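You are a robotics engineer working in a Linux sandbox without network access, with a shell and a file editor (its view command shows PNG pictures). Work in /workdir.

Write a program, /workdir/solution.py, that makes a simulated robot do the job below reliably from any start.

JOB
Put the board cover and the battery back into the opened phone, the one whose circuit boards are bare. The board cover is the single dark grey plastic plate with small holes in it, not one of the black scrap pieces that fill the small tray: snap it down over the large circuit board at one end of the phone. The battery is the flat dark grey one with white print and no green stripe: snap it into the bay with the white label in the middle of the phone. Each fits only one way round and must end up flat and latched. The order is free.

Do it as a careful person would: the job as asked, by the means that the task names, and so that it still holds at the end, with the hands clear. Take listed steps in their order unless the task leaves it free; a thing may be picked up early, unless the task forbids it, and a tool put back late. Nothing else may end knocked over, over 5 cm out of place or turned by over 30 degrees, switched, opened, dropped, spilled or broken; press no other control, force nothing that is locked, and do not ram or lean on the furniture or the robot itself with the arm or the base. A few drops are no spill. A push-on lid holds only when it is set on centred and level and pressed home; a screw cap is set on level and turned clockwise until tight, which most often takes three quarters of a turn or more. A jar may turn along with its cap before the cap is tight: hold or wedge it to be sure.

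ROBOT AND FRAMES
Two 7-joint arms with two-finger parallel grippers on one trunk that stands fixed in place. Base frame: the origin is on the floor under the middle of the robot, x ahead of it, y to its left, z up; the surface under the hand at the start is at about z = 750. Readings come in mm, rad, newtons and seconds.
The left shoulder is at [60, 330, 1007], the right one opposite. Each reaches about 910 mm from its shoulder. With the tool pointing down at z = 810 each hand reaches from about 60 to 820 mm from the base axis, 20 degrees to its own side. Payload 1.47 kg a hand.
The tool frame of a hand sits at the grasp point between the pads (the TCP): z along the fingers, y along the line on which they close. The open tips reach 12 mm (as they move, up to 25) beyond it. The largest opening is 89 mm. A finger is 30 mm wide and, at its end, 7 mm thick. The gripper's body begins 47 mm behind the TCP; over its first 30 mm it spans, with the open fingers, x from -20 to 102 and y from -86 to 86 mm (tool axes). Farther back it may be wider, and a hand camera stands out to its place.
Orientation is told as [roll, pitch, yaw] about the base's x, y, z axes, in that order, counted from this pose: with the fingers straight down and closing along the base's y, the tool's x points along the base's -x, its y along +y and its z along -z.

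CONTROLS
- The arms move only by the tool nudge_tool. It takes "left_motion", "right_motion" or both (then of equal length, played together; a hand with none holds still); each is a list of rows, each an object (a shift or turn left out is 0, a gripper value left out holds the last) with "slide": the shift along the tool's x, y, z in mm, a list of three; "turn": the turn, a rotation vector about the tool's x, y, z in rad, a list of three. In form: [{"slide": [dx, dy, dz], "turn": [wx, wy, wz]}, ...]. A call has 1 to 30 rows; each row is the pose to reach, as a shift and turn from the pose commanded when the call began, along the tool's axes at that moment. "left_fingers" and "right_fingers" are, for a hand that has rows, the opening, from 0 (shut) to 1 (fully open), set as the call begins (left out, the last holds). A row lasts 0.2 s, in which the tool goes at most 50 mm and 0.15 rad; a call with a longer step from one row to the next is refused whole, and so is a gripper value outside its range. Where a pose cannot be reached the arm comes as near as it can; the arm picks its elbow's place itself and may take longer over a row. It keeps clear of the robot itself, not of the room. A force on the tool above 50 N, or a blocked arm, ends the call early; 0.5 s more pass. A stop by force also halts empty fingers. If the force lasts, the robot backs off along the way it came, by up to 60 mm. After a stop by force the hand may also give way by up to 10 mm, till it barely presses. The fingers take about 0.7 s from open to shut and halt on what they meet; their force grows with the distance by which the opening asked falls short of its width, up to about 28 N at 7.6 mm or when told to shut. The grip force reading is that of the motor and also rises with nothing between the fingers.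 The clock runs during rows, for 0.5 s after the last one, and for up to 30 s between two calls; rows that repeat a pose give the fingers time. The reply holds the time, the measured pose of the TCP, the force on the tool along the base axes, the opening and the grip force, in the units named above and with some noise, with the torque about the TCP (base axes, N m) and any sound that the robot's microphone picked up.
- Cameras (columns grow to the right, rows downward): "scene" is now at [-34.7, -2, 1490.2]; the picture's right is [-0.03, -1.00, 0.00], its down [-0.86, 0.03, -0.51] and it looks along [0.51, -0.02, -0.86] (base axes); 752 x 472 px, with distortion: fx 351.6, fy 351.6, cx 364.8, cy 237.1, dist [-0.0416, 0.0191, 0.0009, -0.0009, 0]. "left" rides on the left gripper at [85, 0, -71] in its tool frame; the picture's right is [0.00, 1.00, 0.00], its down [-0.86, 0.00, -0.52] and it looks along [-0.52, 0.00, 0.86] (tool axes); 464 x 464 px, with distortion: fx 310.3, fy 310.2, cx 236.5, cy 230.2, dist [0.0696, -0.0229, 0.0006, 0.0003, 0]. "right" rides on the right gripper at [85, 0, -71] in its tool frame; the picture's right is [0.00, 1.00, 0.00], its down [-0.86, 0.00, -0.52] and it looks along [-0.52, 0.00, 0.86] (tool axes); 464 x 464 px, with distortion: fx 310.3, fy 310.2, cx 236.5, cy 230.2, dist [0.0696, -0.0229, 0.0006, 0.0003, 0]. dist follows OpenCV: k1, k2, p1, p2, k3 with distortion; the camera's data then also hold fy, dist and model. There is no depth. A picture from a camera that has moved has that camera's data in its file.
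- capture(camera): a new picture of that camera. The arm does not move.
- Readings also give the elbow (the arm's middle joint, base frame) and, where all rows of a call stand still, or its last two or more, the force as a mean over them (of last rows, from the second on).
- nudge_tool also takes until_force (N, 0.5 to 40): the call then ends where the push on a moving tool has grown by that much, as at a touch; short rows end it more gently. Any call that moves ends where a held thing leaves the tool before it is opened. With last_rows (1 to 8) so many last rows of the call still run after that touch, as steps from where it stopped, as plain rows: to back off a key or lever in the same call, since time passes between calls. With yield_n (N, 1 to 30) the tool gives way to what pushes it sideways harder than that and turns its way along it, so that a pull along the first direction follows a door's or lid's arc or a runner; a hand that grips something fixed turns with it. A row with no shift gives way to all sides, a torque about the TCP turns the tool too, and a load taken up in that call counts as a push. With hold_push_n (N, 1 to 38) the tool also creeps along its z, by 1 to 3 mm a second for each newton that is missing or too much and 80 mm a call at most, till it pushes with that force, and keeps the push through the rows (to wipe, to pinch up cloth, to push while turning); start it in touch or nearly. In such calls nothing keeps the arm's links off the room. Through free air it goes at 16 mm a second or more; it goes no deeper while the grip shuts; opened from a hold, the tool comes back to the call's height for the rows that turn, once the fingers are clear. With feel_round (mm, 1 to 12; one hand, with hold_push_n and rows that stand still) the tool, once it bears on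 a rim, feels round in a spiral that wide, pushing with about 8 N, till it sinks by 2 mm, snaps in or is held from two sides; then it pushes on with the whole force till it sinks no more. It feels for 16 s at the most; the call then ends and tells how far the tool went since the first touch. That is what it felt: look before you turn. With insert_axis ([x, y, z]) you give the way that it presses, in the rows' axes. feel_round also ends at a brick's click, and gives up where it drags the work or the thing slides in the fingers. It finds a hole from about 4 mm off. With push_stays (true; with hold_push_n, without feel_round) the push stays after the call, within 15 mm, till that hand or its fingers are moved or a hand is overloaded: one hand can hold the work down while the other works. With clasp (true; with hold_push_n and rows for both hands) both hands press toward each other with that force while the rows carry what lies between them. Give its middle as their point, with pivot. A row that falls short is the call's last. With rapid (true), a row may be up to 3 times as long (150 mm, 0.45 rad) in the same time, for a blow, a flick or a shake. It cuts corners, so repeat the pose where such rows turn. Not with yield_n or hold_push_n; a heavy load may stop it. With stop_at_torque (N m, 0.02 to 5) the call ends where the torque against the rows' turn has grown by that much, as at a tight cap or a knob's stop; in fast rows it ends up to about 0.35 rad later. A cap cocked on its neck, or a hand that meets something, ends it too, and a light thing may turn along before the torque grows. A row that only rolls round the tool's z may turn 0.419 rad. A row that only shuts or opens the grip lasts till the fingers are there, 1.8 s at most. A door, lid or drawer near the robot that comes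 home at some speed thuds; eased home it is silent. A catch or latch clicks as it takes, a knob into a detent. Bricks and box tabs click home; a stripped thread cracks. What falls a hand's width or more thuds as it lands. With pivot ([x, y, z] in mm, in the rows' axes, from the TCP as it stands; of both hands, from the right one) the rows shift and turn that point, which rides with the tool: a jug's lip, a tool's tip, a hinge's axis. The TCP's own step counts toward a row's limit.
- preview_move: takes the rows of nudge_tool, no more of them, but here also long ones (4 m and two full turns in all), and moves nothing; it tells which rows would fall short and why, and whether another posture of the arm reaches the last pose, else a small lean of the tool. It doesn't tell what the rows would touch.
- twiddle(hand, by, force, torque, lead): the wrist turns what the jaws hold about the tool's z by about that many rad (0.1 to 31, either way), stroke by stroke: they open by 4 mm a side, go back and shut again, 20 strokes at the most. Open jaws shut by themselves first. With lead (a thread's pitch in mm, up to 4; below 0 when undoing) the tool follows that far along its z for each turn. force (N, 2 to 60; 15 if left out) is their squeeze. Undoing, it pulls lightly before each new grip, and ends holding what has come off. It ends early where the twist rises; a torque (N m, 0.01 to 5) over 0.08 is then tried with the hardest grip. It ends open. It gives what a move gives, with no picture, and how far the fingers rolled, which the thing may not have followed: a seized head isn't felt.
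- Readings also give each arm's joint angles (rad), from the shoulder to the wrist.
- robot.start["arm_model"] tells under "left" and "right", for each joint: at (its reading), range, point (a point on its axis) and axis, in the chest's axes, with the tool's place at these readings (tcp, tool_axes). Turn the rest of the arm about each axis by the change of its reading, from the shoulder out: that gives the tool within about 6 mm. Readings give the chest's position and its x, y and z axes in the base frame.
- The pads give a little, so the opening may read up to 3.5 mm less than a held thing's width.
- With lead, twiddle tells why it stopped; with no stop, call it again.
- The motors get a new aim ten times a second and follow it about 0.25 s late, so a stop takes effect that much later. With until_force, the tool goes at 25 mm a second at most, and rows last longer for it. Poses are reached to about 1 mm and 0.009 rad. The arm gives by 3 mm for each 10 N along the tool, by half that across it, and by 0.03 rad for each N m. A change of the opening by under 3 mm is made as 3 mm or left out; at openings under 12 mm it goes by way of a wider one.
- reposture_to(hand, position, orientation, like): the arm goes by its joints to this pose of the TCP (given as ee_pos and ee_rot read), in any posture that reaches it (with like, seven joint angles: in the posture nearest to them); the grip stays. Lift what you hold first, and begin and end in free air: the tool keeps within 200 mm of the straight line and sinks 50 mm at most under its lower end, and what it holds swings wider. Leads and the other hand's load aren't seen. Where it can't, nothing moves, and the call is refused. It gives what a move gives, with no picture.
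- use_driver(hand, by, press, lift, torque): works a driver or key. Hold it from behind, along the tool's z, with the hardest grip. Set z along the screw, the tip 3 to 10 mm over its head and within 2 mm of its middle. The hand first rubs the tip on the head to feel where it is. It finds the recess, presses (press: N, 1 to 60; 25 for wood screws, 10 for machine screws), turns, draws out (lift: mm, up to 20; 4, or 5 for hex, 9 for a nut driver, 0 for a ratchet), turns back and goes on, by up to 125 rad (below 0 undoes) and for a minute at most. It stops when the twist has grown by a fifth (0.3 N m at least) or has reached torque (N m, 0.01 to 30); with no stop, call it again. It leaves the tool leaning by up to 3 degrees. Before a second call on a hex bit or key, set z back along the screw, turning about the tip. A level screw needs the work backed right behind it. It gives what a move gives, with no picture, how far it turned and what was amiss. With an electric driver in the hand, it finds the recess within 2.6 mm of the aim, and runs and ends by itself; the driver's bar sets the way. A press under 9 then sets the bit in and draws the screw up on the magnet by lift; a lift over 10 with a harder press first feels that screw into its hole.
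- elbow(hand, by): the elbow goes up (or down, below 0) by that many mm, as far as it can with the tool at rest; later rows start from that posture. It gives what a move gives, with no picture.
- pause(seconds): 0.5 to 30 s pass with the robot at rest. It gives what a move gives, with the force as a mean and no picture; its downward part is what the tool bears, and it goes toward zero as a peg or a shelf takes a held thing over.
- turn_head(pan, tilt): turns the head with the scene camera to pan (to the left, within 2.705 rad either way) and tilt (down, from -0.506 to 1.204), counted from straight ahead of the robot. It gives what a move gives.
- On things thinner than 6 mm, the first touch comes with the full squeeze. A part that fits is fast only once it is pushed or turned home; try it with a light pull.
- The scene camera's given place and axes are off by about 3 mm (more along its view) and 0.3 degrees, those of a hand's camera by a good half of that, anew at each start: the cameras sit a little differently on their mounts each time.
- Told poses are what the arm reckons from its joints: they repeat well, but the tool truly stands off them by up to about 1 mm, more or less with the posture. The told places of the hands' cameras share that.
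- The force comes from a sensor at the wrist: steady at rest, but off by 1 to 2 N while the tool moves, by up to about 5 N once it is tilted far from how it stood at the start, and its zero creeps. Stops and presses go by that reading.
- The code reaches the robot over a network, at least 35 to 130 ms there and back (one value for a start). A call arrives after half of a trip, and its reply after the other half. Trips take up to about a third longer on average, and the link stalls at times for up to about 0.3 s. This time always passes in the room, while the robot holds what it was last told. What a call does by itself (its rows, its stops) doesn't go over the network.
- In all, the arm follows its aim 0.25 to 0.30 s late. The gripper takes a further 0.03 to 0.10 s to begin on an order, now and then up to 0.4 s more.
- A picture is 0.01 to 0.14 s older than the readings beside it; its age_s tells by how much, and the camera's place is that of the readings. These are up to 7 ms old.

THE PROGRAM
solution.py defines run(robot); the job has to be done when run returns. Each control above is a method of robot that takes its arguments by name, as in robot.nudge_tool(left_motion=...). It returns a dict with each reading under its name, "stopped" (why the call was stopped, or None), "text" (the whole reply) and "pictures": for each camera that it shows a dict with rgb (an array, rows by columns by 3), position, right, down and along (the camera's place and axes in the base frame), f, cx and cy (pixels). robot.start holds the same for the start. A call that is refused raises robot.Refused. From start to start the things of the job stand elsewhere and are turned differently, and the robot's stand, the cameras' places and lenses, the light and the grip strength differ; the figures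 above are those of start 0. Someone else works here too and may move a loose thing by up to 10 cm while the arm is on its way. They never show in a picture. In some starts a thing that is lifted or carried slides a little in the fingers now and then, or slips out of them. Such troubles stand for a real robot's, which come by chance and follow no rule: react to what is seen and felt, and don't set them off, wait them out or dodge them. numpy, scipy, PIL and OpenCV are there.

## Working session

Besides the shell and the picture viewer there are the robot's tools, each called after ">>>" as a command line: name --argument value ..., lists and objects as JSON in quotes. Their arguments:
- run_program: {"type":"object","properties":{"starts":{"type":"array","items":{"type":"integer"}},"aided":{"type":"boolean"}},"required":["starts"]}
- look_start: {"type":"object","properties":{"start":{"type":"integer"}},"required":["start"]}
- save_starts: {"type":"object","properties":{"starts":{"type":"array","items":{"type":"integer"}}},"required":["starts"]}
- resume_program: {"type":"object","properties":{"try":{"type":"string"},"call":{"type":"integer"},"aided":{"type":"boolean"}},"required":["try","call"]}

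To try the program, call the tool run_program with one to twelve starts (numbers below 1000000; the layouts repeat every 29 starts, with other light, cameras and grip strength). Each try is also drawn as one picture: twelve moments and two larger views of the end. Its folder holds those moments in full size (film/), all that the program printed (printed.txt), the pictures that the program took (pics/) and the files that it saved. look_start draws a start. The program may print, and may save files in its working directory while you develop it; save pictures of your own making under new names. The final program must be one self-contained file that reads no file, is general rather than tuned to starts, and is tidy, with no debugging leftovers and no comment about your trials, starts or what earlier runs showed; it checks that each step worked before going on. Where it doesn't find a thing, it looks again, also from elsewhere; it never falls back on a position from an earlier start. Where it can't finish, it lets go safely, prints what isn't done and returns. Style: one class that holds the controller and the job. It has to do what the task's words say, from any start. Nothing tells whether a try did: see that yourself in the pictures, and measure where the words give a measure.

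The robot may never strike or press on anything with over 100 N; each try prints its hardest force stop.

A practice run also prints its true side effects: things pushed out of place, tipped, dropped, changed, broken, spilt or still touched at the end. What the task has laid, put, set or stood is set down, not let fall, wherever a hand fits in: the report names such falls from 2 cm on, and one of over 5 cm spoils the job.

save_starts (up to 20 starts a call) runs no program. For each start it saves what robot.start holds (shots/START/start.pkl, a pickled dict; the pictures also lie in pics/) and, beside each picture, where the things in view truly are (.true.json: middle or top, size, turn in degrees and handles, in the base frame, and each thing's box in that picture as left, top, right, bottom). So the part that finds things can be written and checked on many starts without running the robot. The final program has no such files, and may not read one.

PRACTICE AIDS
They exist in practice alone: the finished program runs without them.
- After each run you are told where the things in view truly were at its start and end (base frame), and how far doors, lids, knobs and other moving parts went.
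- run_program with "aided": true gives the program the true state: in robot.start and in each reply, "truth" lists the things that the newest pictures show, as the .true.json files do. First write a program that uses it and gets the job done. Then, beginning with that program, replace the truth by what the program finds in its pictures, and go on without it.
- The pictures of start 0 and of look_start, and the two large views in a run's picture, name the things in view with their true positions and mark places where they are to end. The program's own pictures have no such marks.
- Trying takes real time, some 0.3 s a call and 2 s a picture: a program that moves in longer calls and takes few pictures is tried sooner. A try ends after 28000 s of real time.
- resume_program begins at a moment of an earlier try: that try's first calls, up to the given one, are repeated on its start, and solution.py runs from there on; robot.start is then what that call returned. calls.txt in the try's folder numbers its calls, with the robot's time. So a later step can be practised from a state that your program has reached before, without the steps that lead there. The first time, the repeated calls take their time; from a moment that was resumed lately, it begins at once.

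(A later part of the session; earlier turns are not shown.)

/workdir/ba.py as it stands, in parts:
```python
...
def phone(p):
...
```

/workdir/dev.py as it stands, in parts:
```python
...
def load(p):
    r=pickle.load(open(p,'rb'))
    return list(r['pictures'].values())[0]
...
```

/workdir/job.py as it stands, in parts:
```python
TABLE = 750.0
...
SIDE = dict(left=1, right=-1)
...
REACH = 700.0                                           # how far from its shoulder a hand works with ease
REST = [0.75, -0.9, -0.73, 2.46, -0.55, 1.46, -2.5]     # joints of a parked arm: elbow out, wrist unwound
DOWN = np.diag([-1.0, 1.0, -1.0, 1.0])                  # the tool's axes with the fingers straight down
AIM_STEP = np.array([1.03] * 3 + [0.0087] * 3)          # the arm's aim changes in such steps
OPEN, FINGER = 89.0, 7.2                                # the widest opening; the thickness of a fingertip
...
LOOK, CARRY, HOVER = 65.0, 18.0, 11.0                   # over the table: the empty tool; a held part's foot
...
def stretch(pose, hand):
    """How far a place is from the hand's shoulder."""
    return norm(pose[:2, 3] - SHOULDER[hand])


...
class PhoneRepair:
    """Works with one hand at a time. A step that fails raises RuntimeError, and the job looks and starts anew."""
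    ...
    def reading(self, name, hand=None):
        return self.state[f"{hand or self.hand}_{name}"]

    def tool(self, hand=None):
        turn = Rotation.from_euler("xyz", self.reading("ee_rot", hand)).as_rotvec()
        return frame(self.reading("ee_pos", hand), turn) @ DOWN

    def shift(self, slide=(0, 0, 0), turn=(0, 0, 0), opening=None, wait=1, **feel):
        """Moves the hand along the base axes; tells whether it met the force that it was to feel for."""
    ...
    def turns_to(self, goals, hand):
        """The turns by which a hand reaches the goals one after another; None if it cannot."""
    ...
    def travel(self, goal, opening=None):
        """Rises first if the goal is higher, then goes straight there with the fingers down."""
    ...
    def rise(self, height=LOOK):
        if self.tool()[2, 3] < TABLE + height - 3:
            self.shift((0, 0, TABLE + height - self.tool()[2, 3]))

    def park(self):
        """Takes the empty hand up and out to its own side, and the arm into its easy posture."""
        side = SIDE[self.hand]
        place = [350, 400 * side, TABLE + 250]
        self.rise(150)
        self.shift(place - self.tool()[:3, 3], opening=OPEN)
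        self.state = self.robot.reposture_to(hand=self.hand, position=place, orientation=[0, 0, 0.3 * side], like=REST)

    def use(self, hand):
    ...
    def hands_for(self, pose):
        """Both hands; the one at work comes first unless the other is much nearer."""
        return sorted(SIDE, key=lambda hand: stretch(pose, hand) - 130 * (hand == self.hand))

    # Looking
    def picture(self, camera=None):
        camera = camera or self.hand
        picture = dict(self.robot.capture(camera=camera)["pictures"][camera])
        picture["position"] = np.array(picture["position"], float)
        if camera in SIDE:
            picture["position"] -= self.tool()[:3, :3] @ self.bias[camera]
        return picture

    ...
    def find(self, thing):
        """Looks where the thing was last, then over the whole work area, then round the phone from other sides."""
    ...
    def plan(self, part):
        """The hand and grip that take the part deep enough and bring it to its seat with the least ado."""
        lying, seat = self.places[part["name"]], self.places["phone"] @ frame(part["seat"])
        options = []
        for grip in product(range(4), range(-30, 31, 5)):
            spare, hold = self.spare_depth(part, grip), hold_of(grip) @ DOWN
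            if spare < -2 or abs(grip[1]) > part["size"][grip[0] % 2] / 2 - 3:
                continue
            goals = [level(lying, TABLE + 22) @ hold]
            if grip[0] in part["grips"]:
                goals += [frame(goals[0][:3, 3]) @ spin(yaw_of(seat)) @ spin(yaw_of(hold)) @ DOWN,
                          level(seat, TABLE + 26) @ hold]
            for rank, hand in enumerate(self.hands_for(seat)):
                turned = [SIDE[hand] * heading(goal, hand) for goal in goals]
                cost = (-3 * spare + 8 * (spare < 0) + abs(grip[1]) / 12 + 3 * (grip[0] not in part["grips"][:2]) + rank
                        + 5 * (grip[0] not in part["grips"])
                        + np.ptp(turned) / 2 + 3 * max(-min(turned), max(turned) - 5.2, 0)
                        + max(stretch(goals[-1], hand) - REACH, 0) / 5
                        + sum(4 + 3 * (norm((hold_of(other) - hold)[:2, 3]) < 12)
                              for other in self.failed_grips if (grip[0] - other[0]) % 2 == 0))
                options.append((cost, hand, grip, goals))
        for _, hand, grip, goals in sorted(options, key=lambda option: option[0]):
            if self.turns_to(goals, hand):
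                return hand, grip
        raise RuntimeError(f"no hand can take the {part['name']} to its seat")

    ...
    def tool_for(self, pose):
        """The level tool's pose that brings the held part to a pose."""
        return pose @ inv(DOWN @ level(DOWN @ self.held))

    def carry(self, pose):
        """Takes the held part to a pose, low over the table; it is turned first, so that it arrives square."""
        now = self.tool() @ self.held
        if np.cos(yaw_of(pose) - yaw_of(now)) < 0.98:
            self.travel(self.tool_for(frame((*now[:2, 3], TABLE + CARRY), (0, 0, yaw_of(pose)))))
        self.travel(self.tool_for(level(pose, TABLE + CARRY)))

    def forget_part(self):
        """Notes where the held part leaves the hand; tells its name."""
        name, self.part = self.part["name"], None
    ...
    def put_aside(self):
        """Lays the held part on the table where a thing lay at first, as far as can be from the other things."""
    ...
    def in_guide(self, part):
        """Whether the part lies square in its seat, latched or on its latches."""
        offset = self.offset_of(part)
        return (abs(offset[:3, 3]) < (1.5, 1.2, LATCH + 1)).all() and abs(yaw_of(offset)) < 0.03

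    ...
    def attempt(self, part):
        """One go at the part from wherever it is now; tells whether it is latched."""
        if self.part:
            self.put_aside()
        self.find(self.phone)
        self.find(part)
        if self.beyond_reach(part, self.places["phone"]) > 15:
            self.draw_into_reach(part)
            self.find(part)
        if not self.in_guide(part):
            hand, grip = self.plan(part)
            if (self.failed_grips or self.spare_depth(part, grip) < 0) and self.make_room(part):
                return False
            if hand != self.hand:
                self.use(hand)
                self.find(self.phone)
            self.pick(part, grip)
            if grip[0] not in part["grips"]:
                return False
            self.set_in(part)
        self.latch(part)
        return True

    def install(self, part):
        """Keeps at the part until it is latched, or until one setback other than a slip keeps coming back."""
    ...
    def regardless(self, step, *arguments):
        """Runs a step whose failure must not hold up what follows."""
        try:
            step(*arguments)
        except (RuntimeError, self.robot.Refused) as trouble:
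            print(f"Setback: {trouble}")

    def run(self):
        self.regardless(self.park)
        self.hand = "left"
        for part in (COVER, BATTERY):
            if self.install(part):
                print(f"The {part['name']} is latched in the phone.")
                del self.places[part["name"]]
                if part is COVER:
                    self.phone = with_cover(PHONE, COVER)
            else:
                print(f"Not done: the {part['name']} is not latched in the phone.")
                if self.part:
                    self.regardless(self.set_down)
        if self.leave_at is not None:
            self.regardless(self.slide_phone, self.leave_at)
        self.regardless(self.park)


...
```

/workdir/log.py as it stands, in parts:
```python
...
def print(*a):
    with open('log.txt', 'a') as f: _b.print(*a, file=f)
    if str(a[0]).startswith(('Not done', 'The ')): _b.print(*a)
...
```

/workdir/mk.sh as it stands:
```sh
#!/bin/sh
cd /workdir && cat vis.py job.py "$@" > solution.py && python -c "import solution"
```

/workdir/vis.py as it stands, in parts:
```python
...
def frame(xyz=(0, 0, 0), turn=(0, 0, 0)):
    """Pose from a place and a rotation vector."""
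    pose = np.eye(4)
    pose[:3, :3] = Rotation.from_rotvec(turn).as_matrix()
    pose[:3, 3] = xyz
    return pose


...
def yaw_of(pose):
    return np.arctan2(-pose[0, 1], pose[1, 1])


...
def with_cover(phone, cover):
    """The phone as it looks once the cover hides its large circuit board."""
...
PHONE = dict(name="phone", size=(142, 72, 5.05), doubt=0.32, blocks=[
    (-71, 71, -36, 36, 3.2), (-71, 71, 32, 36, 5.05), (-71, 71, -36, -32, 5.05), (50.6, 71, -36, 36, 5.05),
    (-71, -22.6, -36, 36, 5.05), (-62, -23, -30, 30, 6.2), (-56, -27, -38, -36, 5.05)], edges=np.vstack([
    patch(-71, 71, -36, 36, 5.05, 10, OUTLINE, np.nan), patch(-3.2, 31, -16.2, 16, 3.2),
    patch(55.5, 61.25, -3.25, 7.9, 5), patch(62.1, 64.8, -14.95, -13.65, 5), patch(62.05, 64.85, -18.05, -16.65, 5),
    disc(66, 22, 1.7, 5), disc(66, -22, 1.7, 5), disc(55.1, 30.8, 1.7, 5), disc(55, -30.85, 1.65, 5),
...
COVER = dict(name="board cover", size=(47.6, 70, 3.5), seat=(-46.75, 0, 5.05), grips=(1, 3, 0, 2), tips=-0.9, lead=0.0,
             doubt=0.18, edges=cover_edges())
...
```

```bash
cd /workdir && echo 46; grep -n -B45 -A3 -m1 "fell short" runs/033_start46/log.txt | cut -c1-175; grep -n -E "plan|Setback" runs/033_start46/log.txt | cut -c1-200 | head -24
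```

```text
46
35-[46] line_up board cover
36-    mv l [626.8, -97.6, 791.1] [0.003, 0.0, 3.138] Fz -0.1 w 47.5  
37-    picture [710.0, -97.7, 859.5]
38-      fit d cover [656.84, -97.02, 766.65] [1.47, 0.21, 89.98] proof 0.46 o 0.44 m 0.83 True
39-      fit phone [655.66, -49.76, 749.94] [-0.02, -0.03, 89.38] proof 0.64 o 1.00 m 1.00 True
40-      fit phone [655.66, -49.76, 749.94] [-0.02, -0.03, 89.38] proof 0.64 o 1.00 m 1.00 True
41-  sight d cover [True, True] offset [-0.49, -1.69, 11.69] [1.49, 0.25, 0.6] held [-30.03, -0.76, -24.44] [1.47, 0.04, -89.82]
42-    mv l [625.0, -96.0, 786.4] [0.004, 0.0, 3.129] Fz 0.1 w 47.5  
43-    mv l [624.4, -97.0, 784.8] [0.002, 0.0, 3.129] Fz -0.1 w 47.5  
44-    mv l [625.1, -97.5, 784.7] [0.002, -0.002, 3.129] Fz -0.1 w 47.5  
45-    mv l [625.8, -96.4, 785.6] [0.002, 0.0, 3.129] Fz -0.2 w 47.5  
46-    picture [709.0, -97.8, 854.3]
47-      fit d cover [655.81, -96.61, 761.45] [1.33, 0.11, 89.39] proof 0.53 o 0.32 m 0.85 True
48-      fit phone [655.51, -49.83, 749.99] [-0.01, -0.11, 89.4] proof 0.64 o 1.00 m 1.00 True
49-      fit phone [655.51, -49.83, 749.99] [-0.01, -0.11, 89.4] proof 0.64 o 1.00 m 1.00 True
50-  sight d cover [True, True] offset [0.01, -0.79, 6.5] [1.34, 0.22, -0.01] held [-30.01, -0.22, -24.15] [1.33, -0.01, -89.89]
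51-    mv l [625.0, -96.3, 786.0] [0.002, 0.0, 3.129] Fz 0.0 w 47.5  
52-    mv l [624.9, -96.1, 784.8] [0.002, -0.002, 3.129] Fz 0.1 w 47.5  
53-    picture [707.9, -97.2, 853.0]
54-      fit d cover [654.72, -95.96, 760.18] [1.35, 0.09, 89.43] proof 0.52 o 0.38 m 0.84 True
55-      fit phone [655.37, -49.68, 749.94] [0.01, -0.16, 89.46] proof 0.63 o 1.00 m 1.00 True
56-      fit phone [655.37, -49.68, 749.94] [0.01, -0.16, 89.46] proof 0.63 o 1.00 m 1.00 True
57-  sight d cover [True, True] offset [0.49, 0.22, 5.33] [1.35, 0.25, -0.03] held [-29.87, -0.56, -24.56] [1.24, -0.03, -89.85]
58-    mv l [625.5, -96.6, 779.5] [0.002, 0.003, 3.13] Fz 1.2 w 47.5 touch 5 
59-    picture [708.2, -97.7, 848.4]
60-      fit d cover [655.37, -96.46, 756.18] [-0.64, -0.2, 89.66] proof 0.53 o 0.39 m 0.84 True
61-      fit phone [655.51, -49.82, 749.84] [0.05, -0.17, 89.41] proof 0.62 o 1.00 m 1.00 True
62-      fit phone [655.51, -49.82, 749.84] [0.05, -0.17, 89.41] proof 0.62 o 1.00 m 1.00 True
63-  sight d cover [True, True] offset [0.13, -0.33, 1.42] [-0.69, -0.03, 0.25] held [-29.79, -0.54, -23.41] [-0.47, -0.31, -89.67]
64-[62] release
65-    mv l [625.6, -96.7, 779.6] [0.002, 0.003, 3.13] Fz 0.2 w 57.6  
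66-[64] latch board cover
67-[64] inspect board cover
68-    mv l [625.6, -96.7, 799.3] [0.002, 0.003, 3.13] Fz 0.0 w 57.6  
69-    picture [708.8, -97.6, 868.2]
70-      fit d cover [655.6, -96.27, 756.19] [-0.68, -0.63, 90.13] proof 0.54 o 0.35 m 0.87 True
71-      fit phone [655.73, -49.45, 749.72] [0.03, -0.2, 89.47] proof 0.65 o 1.00 m 0.97 True
72-      fit phone [655.73, -49.45, 749.72] [0.03, -0.2, 89.47] proof 0.65 o 1.00 m 0.97 True
73-  sight d cover [True, True] offset [-0.04, -0.3, 1.58] [-0.71, -0.44, 0.66] held 
74-[66] press board cover 16
75-    mv l [625.6, -96.7, 799.4] [0.002, 0.003, 3.13] Fz 0.1 w 0.0  
76-    mv l [646.5, -96.4, 794.1] [0.003, 0.005, 3.13] Fz -0.1 w 0.0  
77-    mv l [647.1, -95.2, 793.1] [0.003, 0.005, 3.13] Fz 0.2 w 0.0  
78-    mv l [647.7, -94.9, 792.4] [0.002, 0.003, 3.13] Fz -0.1 w 0.0  
79-    mv l [648.2, -94.0, 791.2] [0.002, 0.003, 3.13] Fz 0.1 w 0.0  
80:Setback: the hand fell short of its pose
81-[74] find phone
82-[74] confirm phone
83-    mv l [647.6, -93.2, 814.8] [0.005, 0.007, 3.13] Fz -0.3 w 0.0  
20:  plan ('left', (1, 30)) tips -inf offset [145.41, 117.53, -5.05] [0.0, 0.0, 0.56] cam [ 2.07 -0.01 -3.42] floor 0.0 phone [657.38, -50.71, 750.0] [0.0, 0.0, 89.4]
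80:Setback: the hand fell short of its pose
106:Setback: the hand fell short of its pose
132:Setback: the hand fell short of its pose
158:Setback: the hand fell short of its pose
184:Setback: the hand fell short of its pose
210:Setback: the hand fell short of its pose
228:  plan ('right', (0, 0)) tips -inf offset [-115.88, 116.02, -3.2] [0.0, 0.0, 0.62] cam [ 0.05 -0.   -0.09] floor 0.0 phone [655.69, -49.56, 750.0] [0.0, 0.0, 89.42]
245:Setback: the battery slipped out of the fingers
270:  plan ('left', (0, 0)) tips -1.8 offset [-6.42, 12.6, 4.5] [1.98, 4.8, 0.88] cam [ 1.67 -0.5  -2.76] floor -0.58 phone [658.11, -49.93, 750.0] [0.0, 0.0, 89.42]
281:Setback: the battery slipped out of the fingers
284:Setback: stopped in row 1 (left hand): the held thing left the tool; the commanded pose is now the measured one
301:  plan ('left', (0, 0)) tips -1.6 offset [-5.04, 11.85, 3.91] [1.48, 4.47, 1.3] cam [ 1.88 -0.5  -3.12] floor -0.58 phone [657.8, -50.18, 750.0] [0.0, 0.0, 89.46]
329:Setback: the phone is no longer under the hand
341:  plan ('left', (0, 0)) tips 0.6 offset [0.34, -0.39, 3.02] [-1.14, 3.74, 0.62] cam [ 1.93 -0.5  -3.2 ] floor -0.58 phone [657.17, -49.26, 750.0] [0.0, 0.0, 89.47]
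365:Setback: the phone is no longer under the hand
377:  plan ('left', (0, 0)) tips 0.7 offset [-1.04, -1.58, 3.28] [-1.61, 3.84, 0.2] cam [ 1.98 -0.5  -3.27] floor -0.58 phone [656.87, -48.53, 750.0] [0.0, 0.0, 89.68]
403:Setback: the phone is no longer under the hand
415:  plan ('left', (0, 5)) tips -0.1 offset [4.34, 0.49, 2.4] [0.01, 1.08, 1.59] cam [ 2.01 -0.5  -3.33] floor -0.58 phone [657.58, -51.98, 750.0] [0.0, 0.0, 88.57]
438:Setback: the phone is no longer under the hand
450:  plan ('left', (0, 0)) tips 0.9 offset [-0.01, -0.33, 2.66] [-1.32, 3.03, 0.91] cam [ 1.93 -0.5  -3.19] floor -0.58 phone [657.95, -51.75, 750.0] [0.0, 0.0, 88.32]
474:Setback: the phone is no longer under the hand
486:  plan ('left', (2, 0)) tips 0.9 offset [-0.41, 0.2, 2.69] [-1.48, 2.97, 0.07] cam [ 1.86 -0.5  -3.08] floor -0.58 phone [658.46, -51.53, 750.0] [0.0, 0.0, 88.21]
532:Setback: the battery slipped out of the fingers
```

```bash
cd /workdir && awk '$2>46 && $2<61' runs/033_start42/calls.txt | tr '\n' ';'; cat > exp4.py <<'EOF'


# ---- practice only: look at the joints ----
import builtins
def run(robot):
    P = builtins.print
    s = PhoneRepair(robot); s.hand = 'left'
    P(s.state['text'][:1500])
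    s.state = robot.pause(seconds=0.5)
    P(s.reading('ee_pos'), s.reading('ee_rot'), s.reading('joint angles'), s.reading('elbow'))
    for d in ((3, 0, 0), (10, 0, 0), (20, 0, 0), (0, -10, 0), (0, 0, -8), (0, 0, 30), (-10, 0, 0)):
        back = s.tool()[:3, :3].T
        P(d, robot.preview_move(left_motion=[dict(slide=list(back @ np.array(d, float)))])['text'][:400])
EOF
./mk.sh exp4.py; python - <<'EOF'
import pickle
r = pickle.load(open('/workdir/shots/13/start.pkl', 'rb'))
for h in ('left', 'right'):
    m = r['arm_model'][h]
    print(h, type(m), m if not isinstance(m, dict) else list(m))
    for j in (m['joints'] if isinstance(m, dict) and 'joints' in m else []): print(j)
EOF
```

```text
70 48.1 s nudge_tool;71 48.2 s capture;72 51.0 s nudge_tool;73 51.8 s nudge_tool;74 52.6 s nudge_tool;75 53.6 s nudge_tool;76 53.7 s capture;77 55.9 s nudge_tool;78 56.9 s nudge_tool;79 57.8 s nudge_tool;80 58.6 s nudge_tool;81 58.7 s preview_move;82 59.7 s nudge_tool;83 59.7 s preview_move;84 59.8 s preview_move;85 59.8 s preview_move;86 59.9 s preview_move;87 60.0 s preview_move;88 60.0 s preview_move;89 60.1 s preview_move;90 60.1 s preview_move;91 60.2 s preview_move;92 60.2 s preview_move;93 60.3 s preview_move;left <class 'dict'> ['at', 'range', 'point', 'axis', 'slides', 'tcp', 'tool_axes']
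right <class 'dict'> ['at', 'range', 'point', 'axis', 'slides', 'tcp', 'tool_axes']
```

>>> resume_program --try "033_start42" --call 80

```text
start 42: the program ran to its end; ended at 60 s after 8 calls; force stops 0; side effects: board cover is still touched; picture: runs/034_start42/film.png
truly, at the start (base frame, mm): opened phone middle [656.0, 44.0, 753.0], turned 140.0 degrees; black board cover middle [540.0, 100.0, 752.0], turned 90.0 degrees; curved tweezers middle [671.0, -230.0, 758.0], turned 138.0 degrees; curved tweezers leg middle [680.0, -229.0, 756.0], turned to -0.0 degrees (shut 0.0, open 6.0); metal spudger middle [681.0, -180.0, 754.0], turned -158.0 degrees; old phone battery middle [540.0, -100.0, 753.0], turned 90.0 degrees; blue double brush middle [688.0, -153.0, 759.0], turned -63.0 degrees; battery charger middle [714.0, -434.0, 758.0], turned -90.0 degrees; white back cover middle [768.0, 96.0, 754.0], turned 136.0 degrees; precision screwdriver middle [744.0, -93.0, 757.0], turned -144.0 degrees; green toothbrush middle [823.0, -304.0, 758.0], turned -13.0 degrees; small speckled brush middle [836.0, -261.0, 753.0], turned 2.0 degrees; long maroon brush middle [830.0, -276.0, 755.0], turned 0.0 degrees; new phone battery middle [550.0, -550.0, 753.0], turned -78.0 degrees; flat wooden brush middle [811.0, -166.0, 754.0], turned -7.0 degrees; red screwdriver middle [856.0, -245.0, 757.0], turned 8.0 degrees
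truly, at the end (base frame, mm): opened phone middle [656.0, 44.0, 753.0], turned 140.0 degrees; black board cover middle [691.0, 17.0, 763.0], turned 141.0 degrees; white back cover middle [768.0, 96.0, 754.0], turned 136.0 degrees; precision screwdriver middle [744.0, -93.0, 757.0], turned -144.0 degrees; blue double brush middle [688.0, -153.0, 759.0], turned -63.0 degrees; old phone battery middle [540.0, -100.0, 753.0], turned 90.0 degrees; blue wiping cloth middle [876.0, 34.0, 770.0], its own corners [[853.0, 100.0, 751.0], [816.0, 3.0, 751.0], [905.0, -33.0, 782.0], [939.0, 63.0, 782.0]], 94% lying open; metal spudger middle [681.0, -180.0, 754.0], turned -158.0 degrees; big yellow screwdriver middle [870.0, -147.0, 758.0], turned -6.0 degrees; flat wooden brush middle [811.0, -166.0, 754.0], turned -7.0 degrees; alcohol bottle middle [889.0, -75.0, 850.0], turned -90.0 degrees; scrap board cover middle [935.0, 15.0, 762.0], turned 16.0 degrees; curved tweezers leg middle [680.0, -229.0, 756.0], turned to -0.0 degrees (shut 0.0, open 6.0); scrap speaker frame middle [937.0, 18.0, 766.0], turned -76.0 degrees; curved tweezers middle [671.0, -230.0, 758.0], turned 138.0 degrees; bottle cap middle [889.0, -75.0, 901.0], turned -90.0 degrees
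truly, parts that move: curved tweezers leg turns from 0 (shut) to 6 (open) degrees: -0 at the start, -0 to -0 on the way, -0 at the end
clock: 58.6
left_ee_pos: [681.8, 25.0, 780.7]
left_ee_rot: [0.011, 0.005, 2.459]
left_force: [-0.4, 0.1, -0.1]
left_wrist_torque: [-0.03, -0.05, 0.0]
left_grip_width: 69.9
left_grasp_force: 24.6
left_joint angles: [3.063, -1.552, -1.539, 0.958, -1.564, 1.6, 0.197]
left_elbow: [355.9, 300.9, 1014.0]
left hand out of reach, approached as far as the arm can: row 1 (row 1: joint 1 at its end (1 is at the shoulder); short by 3.0 mm and 0.017 rad)
right_ee_pos: [350.3, -400.1, 1000.2]
right_ee_rot: [-0.002, 0.0, -0.295]
right_force: [-0.2, 0.1, 0.2]
right_wrist_torque: [-0.01, -0.03, 0.01]
right_grip_width: 88.8
right_grasp_force: 0.1
right_joint angles: [0.749, -0.892, -0.719, 2.459, -0.545, 1.452, -2.531]
right_elbow: [-65.1, -493.0, 1222.0]
left joints allow a turn about the tool's z of: [3.142, -2.793]
chest position: [0.0, -0.1, 1006.8]
chest axes: [[1.0, 0.0, 0.0], [0.0, 1.0, 0.0], [0.0, 0.0, 1.0]]
head pan, tilt: [-0.278, 0.723]
[681.7, 25.0, 780.7] [0.009, 0.005, 2.459] [3.063, -1.552, -1.539, 0.96, -1.564, 1.6, 0.197] [355.9, 300.9, 1014.0]
(3, 0, 0) every row is in reach
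(10, 0, 0) left hand would fall short: row 1 (row 1: joint 1 at its end (1 is at the shoulder); short by 9.0 mm and 0.0 rad; another posture of the arm reaches the last pose)
(20, 0, 0) left hand would fall short: row 1 (row 1: joint 1 at its end (1 is at the shoulder); short by 19.0 mm and 0.0 rad; another posture of the arm reaches the last pose)
(0, -10, 0) left hand would fall short: row 1 (row 1: joint 1 at its end (1 is at the shoulder); short by 9.0 mm and 0.0 rad; another posture of the arm reaches the last pose)
(0, 0, -8) every row is in reach
(0, 0, 30) every row is in reach
(-10, 0, 0) every row is in reach
```

```bash
cd /workdir && python - <<'EOF'
import pickle, numpy as np
np.set_printoptions(suppress=True, precision=3, linewidth=150)
r = pickle.load(open('/workdir/shots/13/start.pkl', 'rb'))
for h in ('left',):
    m = r['arm_model'][h]
    for k, v in m.items(): print(k, np.array(v))
EOF
```

```text
at [ 0.69  -0.253 -0.247  2.108 -0.062  1.28  -2.671]
range [[-3.054  3.054]
 [-2.025  2.059]
 [-3.054  3.054]
 [-0.052  3.159]
 [-3.054  3.054]
 [-1.658  3.107]
 [-3.054  3.054]]
point [[ 60.  330.    0. ]
 [ 60.  330.    0. ]
 [  3.6 376.6 283.7]
 [ 49.7 355.1 296.4]
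 [364.4 201.2 272. ]
 [364.4 201.2 272. ]
 [432.1 166.7 175. ]]
axis [[ 0.     0.    -1.   ]
 [ 0.637  0.771  0.   ]
 [ 0.193 -0.159 -0.968]
 [ 0.435  0.898 -0.061]
 [-0.854  0.433  0.288]
 [ 0.452  0.892 -0.002]
 [ 0.001  0.001  1.   ]]
slides [False False False False False False False]
tcp [431.9 166.5  25.2]
tool_axes [[-1.    -0.002  0.001]
 [-0.002  1.    -0.001]
 [-0.001 -0.001 -1.   ]]
```

```bash
cd /workdir && cat > exp4.py <<'EOF'


# ---- practice only: look at the joints ----
import builtins
def run(robot):
    P = builtins.print
    np.set_printoptions(suppress=True, precision=2, linewidth=150)
    s = PhoneRepair(robot)
    for name, rest in (('old', [0.75, -0.9, -0.73, 2.46, -0.55, 1.46, -2.5]), ('new', [-2.39, 0.9, 2.41, 2.46, -0.55, 1.46, -2.5])):
        REST[:] = rest
        for hand in ('right', 'left'):
            s.hand = hand; t = s.state['clock']; s.park(); P(name, hand, 'park', round(s.state['clock'] - t), s.reading('joint angles'))
        for x, y, z, yaw in ((520, 0, 270, 0), (656, 44, 65, 0), (520, 0, 270, 0), (540, 100, 65, 0), (540, 110, 35, 1.57), (530, 106, 35, 2.45), (681, 24, 35, 2.45), (700, 15, 35, 2.45),
                             (490, 150, 35, 2.45), (450, 150, 35, 0), (490, -100, 35, 3.14), (700, 15, 35, 4.7), (520, 0, 270, 4.7), (490, 50, 35, 0), (700, 15, 35, 0)):
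            try:
                s.travel(frame((x, y, TABLE + z), (0, 0, yaw)) @ DOWN); note = ''
            except RuntimeError as e: note = 'FAIL'
            P((x, y, z, yaw), np.array(s.reading('joint angles')), s.reading('elbow'), note)
EOF
./mk.sh exp4.py
```

```text
(no output)
```

>>> run_program --starts '[42]'

```text
start 42: the program ran to its end; ended at 129 s after 77 calls; force stops 0; side effects: none; picture: runs/035_start42/film.png
truly, at the start (base frame, mm): opened phone middle [656.0, 44.0, 753.0], turned 140.0 degrees; black board cover middle [540.0, 100.0, 752.0], turned 90.0 degrees; curved tweezers middle [671.0, -230.0, 758.0], turned 138.0 degrees; curved tweezers leg middle [680.0, -229.0, 756.0], turned to -0.0 degrees (shut 0.0, open 6.0); metal spudger middle [681.0, -180.0, 754.0], turned -158.0 degrees; old phone battery middle [540.0, -100.0, 753.0], turned 90.0 degrees; blue double brush middle [688.0, -153.0, 759.0], turned -63.0 degrees; battery charger middle [714.0, -434.0, 758.0], turned -90.0 degrees; white back cover middle [768.0, 96.0, 754.0], turned 136.0 degrees; precision screwdriver middle [744.0, -93.0, 757.0], turned -144.0 degrees; green toothbrush middle [823.0, -304.0, 758.0], turned -13.0 degrees; small speckled brush middle [836.0, -261.0, 753.0], turned 2.0 degrees; long maroon brush middle [830.0, -276.0, 755.0], turned 0.0 degrees; new phone battery middle [550.0, -550.0, 753.0], turned -78.0 degrees; flat wooden brush middle [811.0, -166.0, 754.0], turned -7.0 degrees; red screwdriver middle [856.0, -245.0, 757.0], turned 8.0 degrees
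truly, at the end (base frame, mm): opened phone middle [656.0, 44.0, 753.0], turned 140.0 degrees; white back cover middle [768.0, 96.0, 754.0], turned 136.0 degrees; precision screwdriver middle [744.0, -93.0, 757.0], turned -144.0 degrees; blue wiping cloth middle [876.0, 34.0, 770.0], its own corners [[853.0, 100.0, 751.0], [816.0, 3.0, 751.0], [905.0, -33.0, 782.0], [939.0, 63.0, 782.0]], 94% lying open; blue double brush middle [688.0, -153.0, 759.0], turned -63.0 degrees; black board cover middle [540.0, 100.0, 752.0], turned 90.0 degrees; old phone battery middle [540.0, -100.0, 753.0], turned 90.0 degrees; metal spudger middle [681.0, -180.0, 754.0], turned -158.0 degrees; big yellow screwdriver middle [870.0, -147.0, 758.0], turned -6.0 degrees; alcohol bottle middle [889.0, -75.0, 850.0], turned -90.0 degrees; flat wooden brush middle [811.0, -166.0, 754.0], turned -7.0 degrees; scrap board cover middle [935.0, 15.0, 762.0], turned 16.0 degrees; scrap speaker frame middle [937.0, 18.0, 766.0], turned -76.0 degrees; bottle cap middle [889.0, -75.0, 901.0], turned -90.0 degrees; bit box lid middle [923.0, -82.0, 789.0], turned -96.0 degrees; amber bit box middle [923.0, -82.0, 770.0], turned -96.0 degrees
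truly, parts that move: curved tweezers leg turns from 0 (shut) to 6 (open) degrees: -0 at the start, -0 to -0 on the way, -0 at the end; straight tweezers leg turns from 0 (shut) to 8 (open) degrees: -0 at the start, -0 to -0 on the way, -0 at the end; broad tweezers leg turns from 0 (shut) to 4 (open) degrees: -0 at the start, -0 to -0 on the way, -0 at the end
, 1265.1] 
(540, 100, 65, 0) [ 1.03  0.49 -0.63  1.97  0.39  0.81 -2.96] [177.0, 195.9, 1246.1] 
(540, 110, 35, 1.57) [ 1.23  0.67 -0.87  1.97  0.69  0.84 -1.6 ] [166.9, 148.0, 1217.2] 
(530, 106, 35, 2.45) [ 1.35  0.74 -1.    1.98  0.81  0.9  -0.78] [150.0, 126.0, 1205.0] 
(681, 24, 35, 2.45) [ 0.86  1.18 -0.84  0.99  0.81  1.26 -0.55] [274.9, 140.0, 1086.1] 
(700, 15, 35, 2.45) [ 0.73  1.29 -0.81  0.71  0.79  1.35 -0.46] [301.8, 163.1, 1054.0] 
(490, 150, 35, 2.45) [ 1.47  0.63 -1.1   2.2   0.81  0.81 -0.86] [126.1, 145.0, 1230.1] 
(450, 150, 35, 0) [ 1.19  0.27 -0.73  2.39  0.33  0.58 -2.96] [136.0, 236.0, 1279.2] 
(490, -100, 35, 3.14) [ 1.51  0.99 -1.    1.56  0.91  1.11  0.28] [121.2, 72.1, 1143.1] 
(700, 15, 35, 4.7) [ 0.8   1.35 -1.07  0.73  1.05  1.41  1.73] [295.0, 152.0, 1046.0] 
(520, 0, 270, 4.7) [ 1.53  0.67 -1.32  1.46  0.65  1.5   1.78] [119.0, 140.1, 1228.2] 
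(490, 50, 35, 0) [ 0.95  0.44 -0.38  2.07  0.24  0.67 -2.73] [174.0, 203.9, 1252.1] 
(700, 15, 35, 0) [ 0.59  1.17 -0.31  0.78  0.29  1.22 -2.78] [309.1, 183.2, 1076.0] 
new right park 6 [-2.295, 0.967, 2.374, 2.454, -0.611, 1.506, -2.456]
new left park 10 [-2.293, 0.962, 2.374, 2.45, -0.611, 1.51, -2.456]
(520, 0, 270, 0) [-1.85 -0.43  2.28  1.48  0.33  1.39 -2.73] [139.9, 194.0, 1259.0] 
(656, 44, 65, 0) [-2.26 -0.94  2.45  1.26  0.6   1.14 -2.99] [251.9, 150.0, 1146.0] 
(520, 0, 270, 0) [-1.83 -0.43  2.26  1.49  0.33  1.37 -2.73] [137.9, 194.0, 1260.0] 
(540, 100, 65, 0) [-1.99 -0.55  2.37  1.96  0.51  0.84 -3.04] [167.9, 176.8, 1238.0] 
(540, 110, 35, 1.57) [-1.82 -0.76  2.14  1.95  0.82  0.91 -1.67] [157.0, 124.9, 1199.9] 
(530, 106, 35, 2.45) [-1.72 -0.84  2.03  1.96  0.94  0.98 -0.86] [140.1, 105.2, 1185.1] 
(681, 24, 35, 2.45) [-2.25 -1.23  2.19  0.97  0.92  1.31 -0.58] [273.1, 134.0, 1076.9] 
(700, 15, 35, 2.45) [-2.38 -1.32  2.21  0.71  0.92  1.39 -0.49] [299.8, 160.1, 1048.8] 
(490, 150, 35, 2.45) [-1.6  -0.75  1.94  2.18  0.94  0.9  -0.95] [115.0, 119.1, 1209.0] 
(450, 150, 35, 0) [-1.76 -0.33  2.22  2.38  0.47  0.6  -3.05] [125.0, 215.2, 1273.9] 
(490, -100, 35, 3.14) [-1.58 -1.08  2.04  1.55  1.02  1.18  0.24] [109.9, 61.1, 1124.9] 
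(700, 15, 35, 4.7) [-2.34 -1.39  1.97  0.69  1.15  1.46  1.72] [298.0, 154.0, 1038.9] 
(520, 0, 270, 4.7) [-1.59 -0.82  1.66  1.44  0.82  1.6   1.7 ] [116.9, 114.0, 1203.1] 
(490, 50, 35, 0) [-2.04 -0.47  2.6   2.06  0.38  0.69 -2.83] [163.0, 187.0, 1247.1] 
(700, 15, 35, 0) [-2.49 -1.16  2.69  0.82  0.45  1.22 -2.84] [303.0, 174.9, 1080.1]
```

```bash
cd /workdir && cp job.py job_v5.py && cat > /tmp/x.py <<'EOF'
s = open('job.py').read()
def rep(a, b):
    global s
    assert s.count(a) == 1, (s.count(a), a)
    s = s.replace(a, b)
rep('''REST = [0.75, -0.9, -0.73, 2.46, -0.55, 1.46, -2.5]     # joints of a parked arm: elbow out, wrist unwound
''', '''REST = [0.0, 0.3, -0.15, 1.6, 0.05, 1.3, -2.5]          # joints of a parked arm: leaning forward, wrist unwound
''')
rep('''        """Takes the empty hand up and out to its own side, and the arm into its easy posture."""
        side = SIDE[self.hand]
        place = [350, 400 * side, TABLE + 250]
        self.rise(150)
        self.shift(place - self.tool()[:3, 3], opening=OPEN)
        self.state = self.robot.reposture_to(hand=self.hand, position=place, orientation=[0, 0, 0.3 * side], like=REST)
''', '''        """Takes the empty hand up and out to its own side, and the arm into the posture that reaches farthest."""
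        side = SIDE[self.hand]
        place = [550, 400 * side, TABLE + 270]
        self.rise(150)
        self.shift(place - self.tool()[:3, 3], opening=OPEN)
        self.state = self.robot.reposture_to(hand=self.hand, position=place, orientation=[0, 0, 0.8 * side], like=REST)
''')
rep('''        """Both hands; the one at work comes first unless the other is much nearer."""
        return sorted(SIDE, key=lambda hand: stretch(pose, hand) - 130 * (hand == self.hand))
''', '''        """Both hands; the one at work comes first if the place is in its reach, unless the other is much nearer."""
        lead = 130 * (stretch(pose, self.hand) < REACH)
        return sorted(SIDE, key=lambda hand: stretch(pose, hand) - lead * (hand == self.hand))
''')
rep('''                        + max(stretch(goals[-1], hand) - REACH, 0) / 5
''', '''                        + (max(REACH, stretch(seat, hand), *(stretch(goal, hand) for goal in goals)) - REACH) / 4
''')
rep('''        now = self.tool() @ self.held
        for yaw in sorted((yaw_of(place), yaw_of(place) + np.pi), key=lambda yaw: -np.cos(yaw - yaw_of(now))):
            pose = frame((*place[:2, 3], TABLE + CARRY), (0, 0, yaw))
            if self.turns_to([self.tool_for(pose)], self.hand):
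                self.carry(pose)
                break
''', '''        now = yaw_of(self.tool() @ self.held)
        for yaw in [*sorted((yaw_of(place), yaw_of(place) + np.pi), key=lambda yaw: -np.cos(yaw - now)), now]:
            goal = self.tool_for(frame((*place[:2, 3], TABLE + CARRY), (0, 0, yaw)))
            if self.turns_to([goal], self.hand):
                self.travel(goal)
                break
''')
rep('''            self.put_aside()
        self.find(self.phone)
''', '''            self.put_aside()
        # An arm whose shoulder leans back runs into the end of its first joint as it reaches out.
        if self.reading("joint angles")[1] < 0:
            self.park()
        self.find(self.phone)
''')
rep('''            if self.install(part):
                print(f"The {part['name']} is latched in the phone.")
                del self.places[part["name"]]
                if part is COVER:
                    self.phone = with_cover(PHONE, COVER)
            else:
                print(f"Not done: the {part['name']} is not latched in the phone.")
                if self.part:
                    self.regardless(self.set_down)
''', '''            if self.install(part):
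                print(f"The {part['name']} is latched in the phone.")
            else:
                print(f"Not done: the {part['name']} is not latched in the phone.")
            if self.part:
                self.regardless(self.set_down)
            if {"phone", part["name"]} <= self.places.keys() and self.in_guide(part):
                del self.places[part["name"]]
                if part is COVER:
                    self.phone = with_cover(PHONE, COVER)
''')
open('job.py', 'w').write(s)
EOF
python < /tmp/x.py; awk 'length > 120 {print FILENAME": "FNR": "length}' vis.py job.py
cat > exp4.py <<'EOF'


# ---- practice only: look at the joints ----
def run(robot):
    f = open('log.txt', 'w')
    def P(*a): print(*a, file=f, flush=True)
    np.set_printoptions(suppress=True, precision=2, linewidth=150)
    s = PhoneRepair(robot)
    for hand in ('right', 'left'):
        s.hand = hand; t = s.state['clock']; P(s.reading('joint angles')); s.park(); P(hand, 'park', round(s.state['clock'] - t), s.reading('joint angles'), s.reading('elbow'))
    for hand in ('left', 'right'):
        s.hand = hand
        for x, y, z, yaw in ((490, 150, 65, 0.8), (700, 15, 35, 2.45), (430, 200, 35, 2.45), (700, 15, 35, 0), (480, 150, 270, 0), (520, 0, 270, 0), (540, 110, 35, 1.57), (706, 15, 35, 2.45),
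                             (450, 150, 35, 0), (450, 150, 35, -0.3), (490, -100, 35, 3.14), (700, 15, 35, 4.7), (490, 150, 35, 5.5), (490, 50, 35, 0), (700, 15, 35, -0.3)):
            try:
                s.travel(frame((x, y * SIDE[hand], TABLE + z), (0, 0, yaw * SIDE[hand])) @ DOWN); note = ''
            except RuntimeError as e: note = 'FAIL'
            P(hand, (x, y, z, yaw), np.array(s.reading('joint angles')), s.reading('elbow'), note)
        t = s.state['clock']; s.park(); P(hand, 'park', round(s.state['clock'] - t), s.reading('joint angles'), s.reading('elbow'))
    s.state = robot.turn_head(pan=0.0, tilt=0.9)
    s.picture('scene')
EOF
./mk.sh exp4.py
```

```text
(no output)
```

>>> run_program --starts '[42]'

```text
start 42: the program ran to its end; ended at 140 s after 78 calls; force stops 0; side effects: none; picture: runs/036_start42/film.png
truly, at the start (base frame, mm): opened phone middle [656.0, 44.0, 753.0], turned 140.0 degrees; black board cover middle [540.0, 100.0, 752.0], turned 90.0 degrees; curved tweezers middle [671.0, -230.0, 758.0], turned 138.0 degrees; curved tweezers leg middle [680.0, -229.0, 756.0], turned to -0.0 degrees (shut 0.0, open 6.0); metal spudger middle [681.0, -180.0, 754.0], turned -158.0 degrees; old phone battery middle [540.0, -100.0, 753.0], turned 90.0 degrees; blue double brush middle [688.0, -153.0, 759.0], turned -63.0 degrees; battery charger middle [714.0, -434.0, 758.0], turned -90.0 degrees; white back cover middle [768.0, 96.0, 754.0], turned 136.0 degrees; precision screwdriver middle [744.0, -93.0, 757.0], turned -144.0 degrees; green toothbrush middle [823.0, -304.0, 758.0], turned -13.0 degrees; small speckled brush middle [836.0, -261.0, 753.0], turned 2.0 degrees; long maroon brush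 middle [830.0, -276.0, 755.0], turned 0.0 degrees; new phone battery middle [550.0, -550.0, 753.0], turned -78.0 degrees; flat wooden brush middle [811.0, -166.0, 754.0], turned -7.0 degrees; red screwdriver middle [856.0, -245.0, 757.0], turned 8.0 degrees
truly, at the end (base frame, mm): opened phone middle [656.0, 44.0, 753.0], turned 140.0 degrees; charger switch middle [675.0, -399.0, 770.0], slid to 0.0 (shut 0.0, open 14.0); new phone battery middle [550.0, -550.0, 753.0], turned -78.0 degrees; battery charger middle [714.0, -434.0, 758.0], turned -90.0 degrees; curved tweezers middle [671.0, -230.0, 758.0], turned 138.0 degrees; curved tweezers leg middle [680.0, -229.0, 756.0], turned to -0.0 degrees (shut 0.0, open 6.0); metal spudger middle [681.0, -180.0, 754.0], turned -158.0 degrees; speaker module middle [800.0, 330.0, 752.0], turned -90.0 degrees; steel parts dish middle [560.0, -670.0, 771.0], turned -90.0 degrees; black desk bin middle [833.0, 502.0, 810.0], turned -90.0 degrees; blue double brush middle [688.0, -153.0, 759.0], turned -63.0 degrees; green toothbrush middle [823.0, -304.0, 758.0], turned -13.0 degrees; old phone battery middle [540.0, -100.0, 753.0], turned 90.0 degrees; black board cover middle [540.0, 100.0, 752.0], turned 90.0 degrees; long maroon brush middle [830.0, -276.0, 755.0], turned 0.0 degrees; small speckled brush middle [836.0, -261.0, 753.0], turned 2.0 degrees
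truly, parts that move: curved tweezers leg turns from 0 (shut) to 6 (open) degrees: -0 at the start, -0 to -0 on the way, -0 at the end; broad tweezers leg turns from 0 (shut) to 4 (open) degrees: -0 at the start, -0 to -0 on the way, -0 at the end; straight tweezers leg turns from 0 (shut) to 8 (open) degrees: -0 at the start, -0 to -0 on the way, -0 at the end; charger switch slides from 0 (shut) to 14 (open) mm: 0 at the start, 0 to 0 on the way, 0 at the end
```

```bash
cd /workdir && cat runs/036_start42/log.txt
```

```text
[1.962, -0.656, -1.581, 1.99, -0.703, 1.234, -2.492]
right park 5 [-0.047, 0.061, -0.098, 1.817, 0.009, 1.267, -2.489] [130.0, -337.9, 1296.1]
[2.238, -0.663, -1.677, 1.833, -0.689, 1.299, -2.393]
left park 5 [-0.037, 0.056, -0.108, 1.826, 0.007, 1.257, -2.487] [127.9, 338.1, 1296.8]
left (490, 150, 65, 0.8) [ 0.26  0.22  0.14  2.25 -0.05  0.68 -1.91] [169.1, 294.0, 1282.1] 
left (700, 15, 35, 2.45) [ 0.5   1.16 -0.12  0.76  0.11  1.22 -0.27] [316.0, 195.1, 1076.0] 
left (430, 200, 35, 2.45) [ 0.56  0.1  -0.21  2.54  0.04  0.5  -0.38] [135.2, 296.9, 1293.0] 
left (700, 15, 35, 0) [ 0.36  1.16  0.23  0.78 -0.22  1.22 -2.61] [326.0, 217.0, 1076.9] 
left (480, 150, 270, 0) [ 0.08 -0.07  0.31  1.96  0.03  1.24 -2.76] [87.9, 312.2, 1303.2] 
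left (520, 0, 270, 0) [ 0.27  0.33  0.43  1.5  -0.13  1.34 -2.43] [189.1, 271.0, 1268.9] 
left (540, 110, 35, 1.57) [ 0.3   0.45  0.13  2.01 -0.09  0.68 -1.08] [225.1, 270.9, 1248.0] 
left (706, 15, 35, 2.45) [ 0.47  1.22 -0.03  0.66  0.03  1.27 -0.25] [323.1, 200.1, 1059.0] 
left (450, 150, 35, 0) [-0.04  0.22  0.46  2.4  -0.2   0.55 -2.56] [172.0, 311.0, 1281.9] 
left (450, 150, 35, -0.3) [-0.09  0.23  0.51  2.4  -0.21  0.55 -2.85] [172.0, 315.0, 1281.9] 
left (490, -100, 35, 3.14) [ 0.85  0.68 -0.08  1.61  0.07  0.85  0.74] [211.9, 164.1, 1201.1] 
left (700, 15, 35, 4.7) [ 0.6   1.17 -0.35  0.78  0.34  1.23  1.9 ] [309.1, 182.0, 1076.1] 
left (490, 150, 35, 5.5) [ 1.07  0.37 -0.67  2.24  0.39  0.64  2.48] [158.1, 218.1, 1264.8] 
left (490, 50, 35, 0) [ 0.27  0.43  0.32  2.06 -0.22  0.69 -2.41] [218.1, 269.0, 1251.8] 
left (700, 15, 35, -0.3) [ 0.33  1.17  0.31  0.77 -0.31  1.24 -2.88] [328.0, 219.8, 1075.1] 
left park 7 [-0.255, 0.054, 0.117, 1.826, -0.007, 1.258, -2.475] [126.9, 341.0, 1297.1]
right (490, 150, 65, 0.8) [ 0.25  0.23  0.15  2.24 -0.05  0.68 -1.91] [171.2, -293.9, 1281.1] 
right (700, 15, 35, 2.45) [ 0.5   1.15 -0.11  0.79  0.11  1.2  -0.27] [315.9, -195.8, 1079.8] 
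right (430, 200, 35, 2.45) [ 0.55  0.1  -0.21  2.54  0.04  0.5  -0.39] [132.9, -298.0, 1294.0] 
right (700, 15, 35, 0) [ 0.37  1.18  0.23  0.73 -0.21  1.25 -2.62] [327.0, -213.8, 1070.9] 
right (480, 150, 270, 0) [ 0.07 -0.06  0.32  1.95  0.02  1.25 -2.76] [90.1, -311.0, 1302.9] 
right (520, 0, 270, 0) [ 0.27  0.34  0.43  1.48 -0.14  1.36 -2.44] [192.0, -270.0, 1266.8] 
right (540, 110, 35, 1.57) [ 0.3   0.46  0.14  2.   -0.08  0.69 -1.09] [226.2, -272.2, 1247.1] 
right (706, 15, 35, 2.45) [ 0.46  1.19 -0.03  0.7   0.04  1.24 -0.25] [322.2, -202.0, 1066.9] 
right (450, 150, 35, 0) [-0.06  0.23  0.47  2.38 -0.19  0.57 -2.57] [173.1, -312.0, 1281.9] 
right (450, 150, 35, -0.3) [-0.1   0.24  0.52  2.38 -0.21  0.57 -2.85] [175.0, -314.9, 1281.2] 
right (490, -100, 35, 3.14) [ 0.85  0.68 -0.08  1.62  0.07  0.84  0.74] [211.0, -163.0, 1202.0] 
right (700, 15, 35, 4.7) [ 0.6   1.17 -0.35  0.78  0.34  1.23  1.91] [307.9, -181.0, 1075.8] 
right (490, 150, 35, 5.5) [ 1.07  0.38 -0.67  2.24  0.4   0.64  2.46] [158.9, -217.0, 1264.0] 
right (490, 50, 35, 0) [ 0.23  0.44  0.36  2.05 -0.23  0.69 -2.41] [221.9, -273.0, 1251.1] 
right (700, 15, 35, -0.3) [ 0.34  1.2   0.3   0.72 -0.29  1.27 -2.89] [329.0, -217.9, 1067.0] 
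right park 7 [-0.307, 0.058, 0.171, 1.822, -0.009, 1.26, -2.473] [127.9, -342.0, 1297.0]
```

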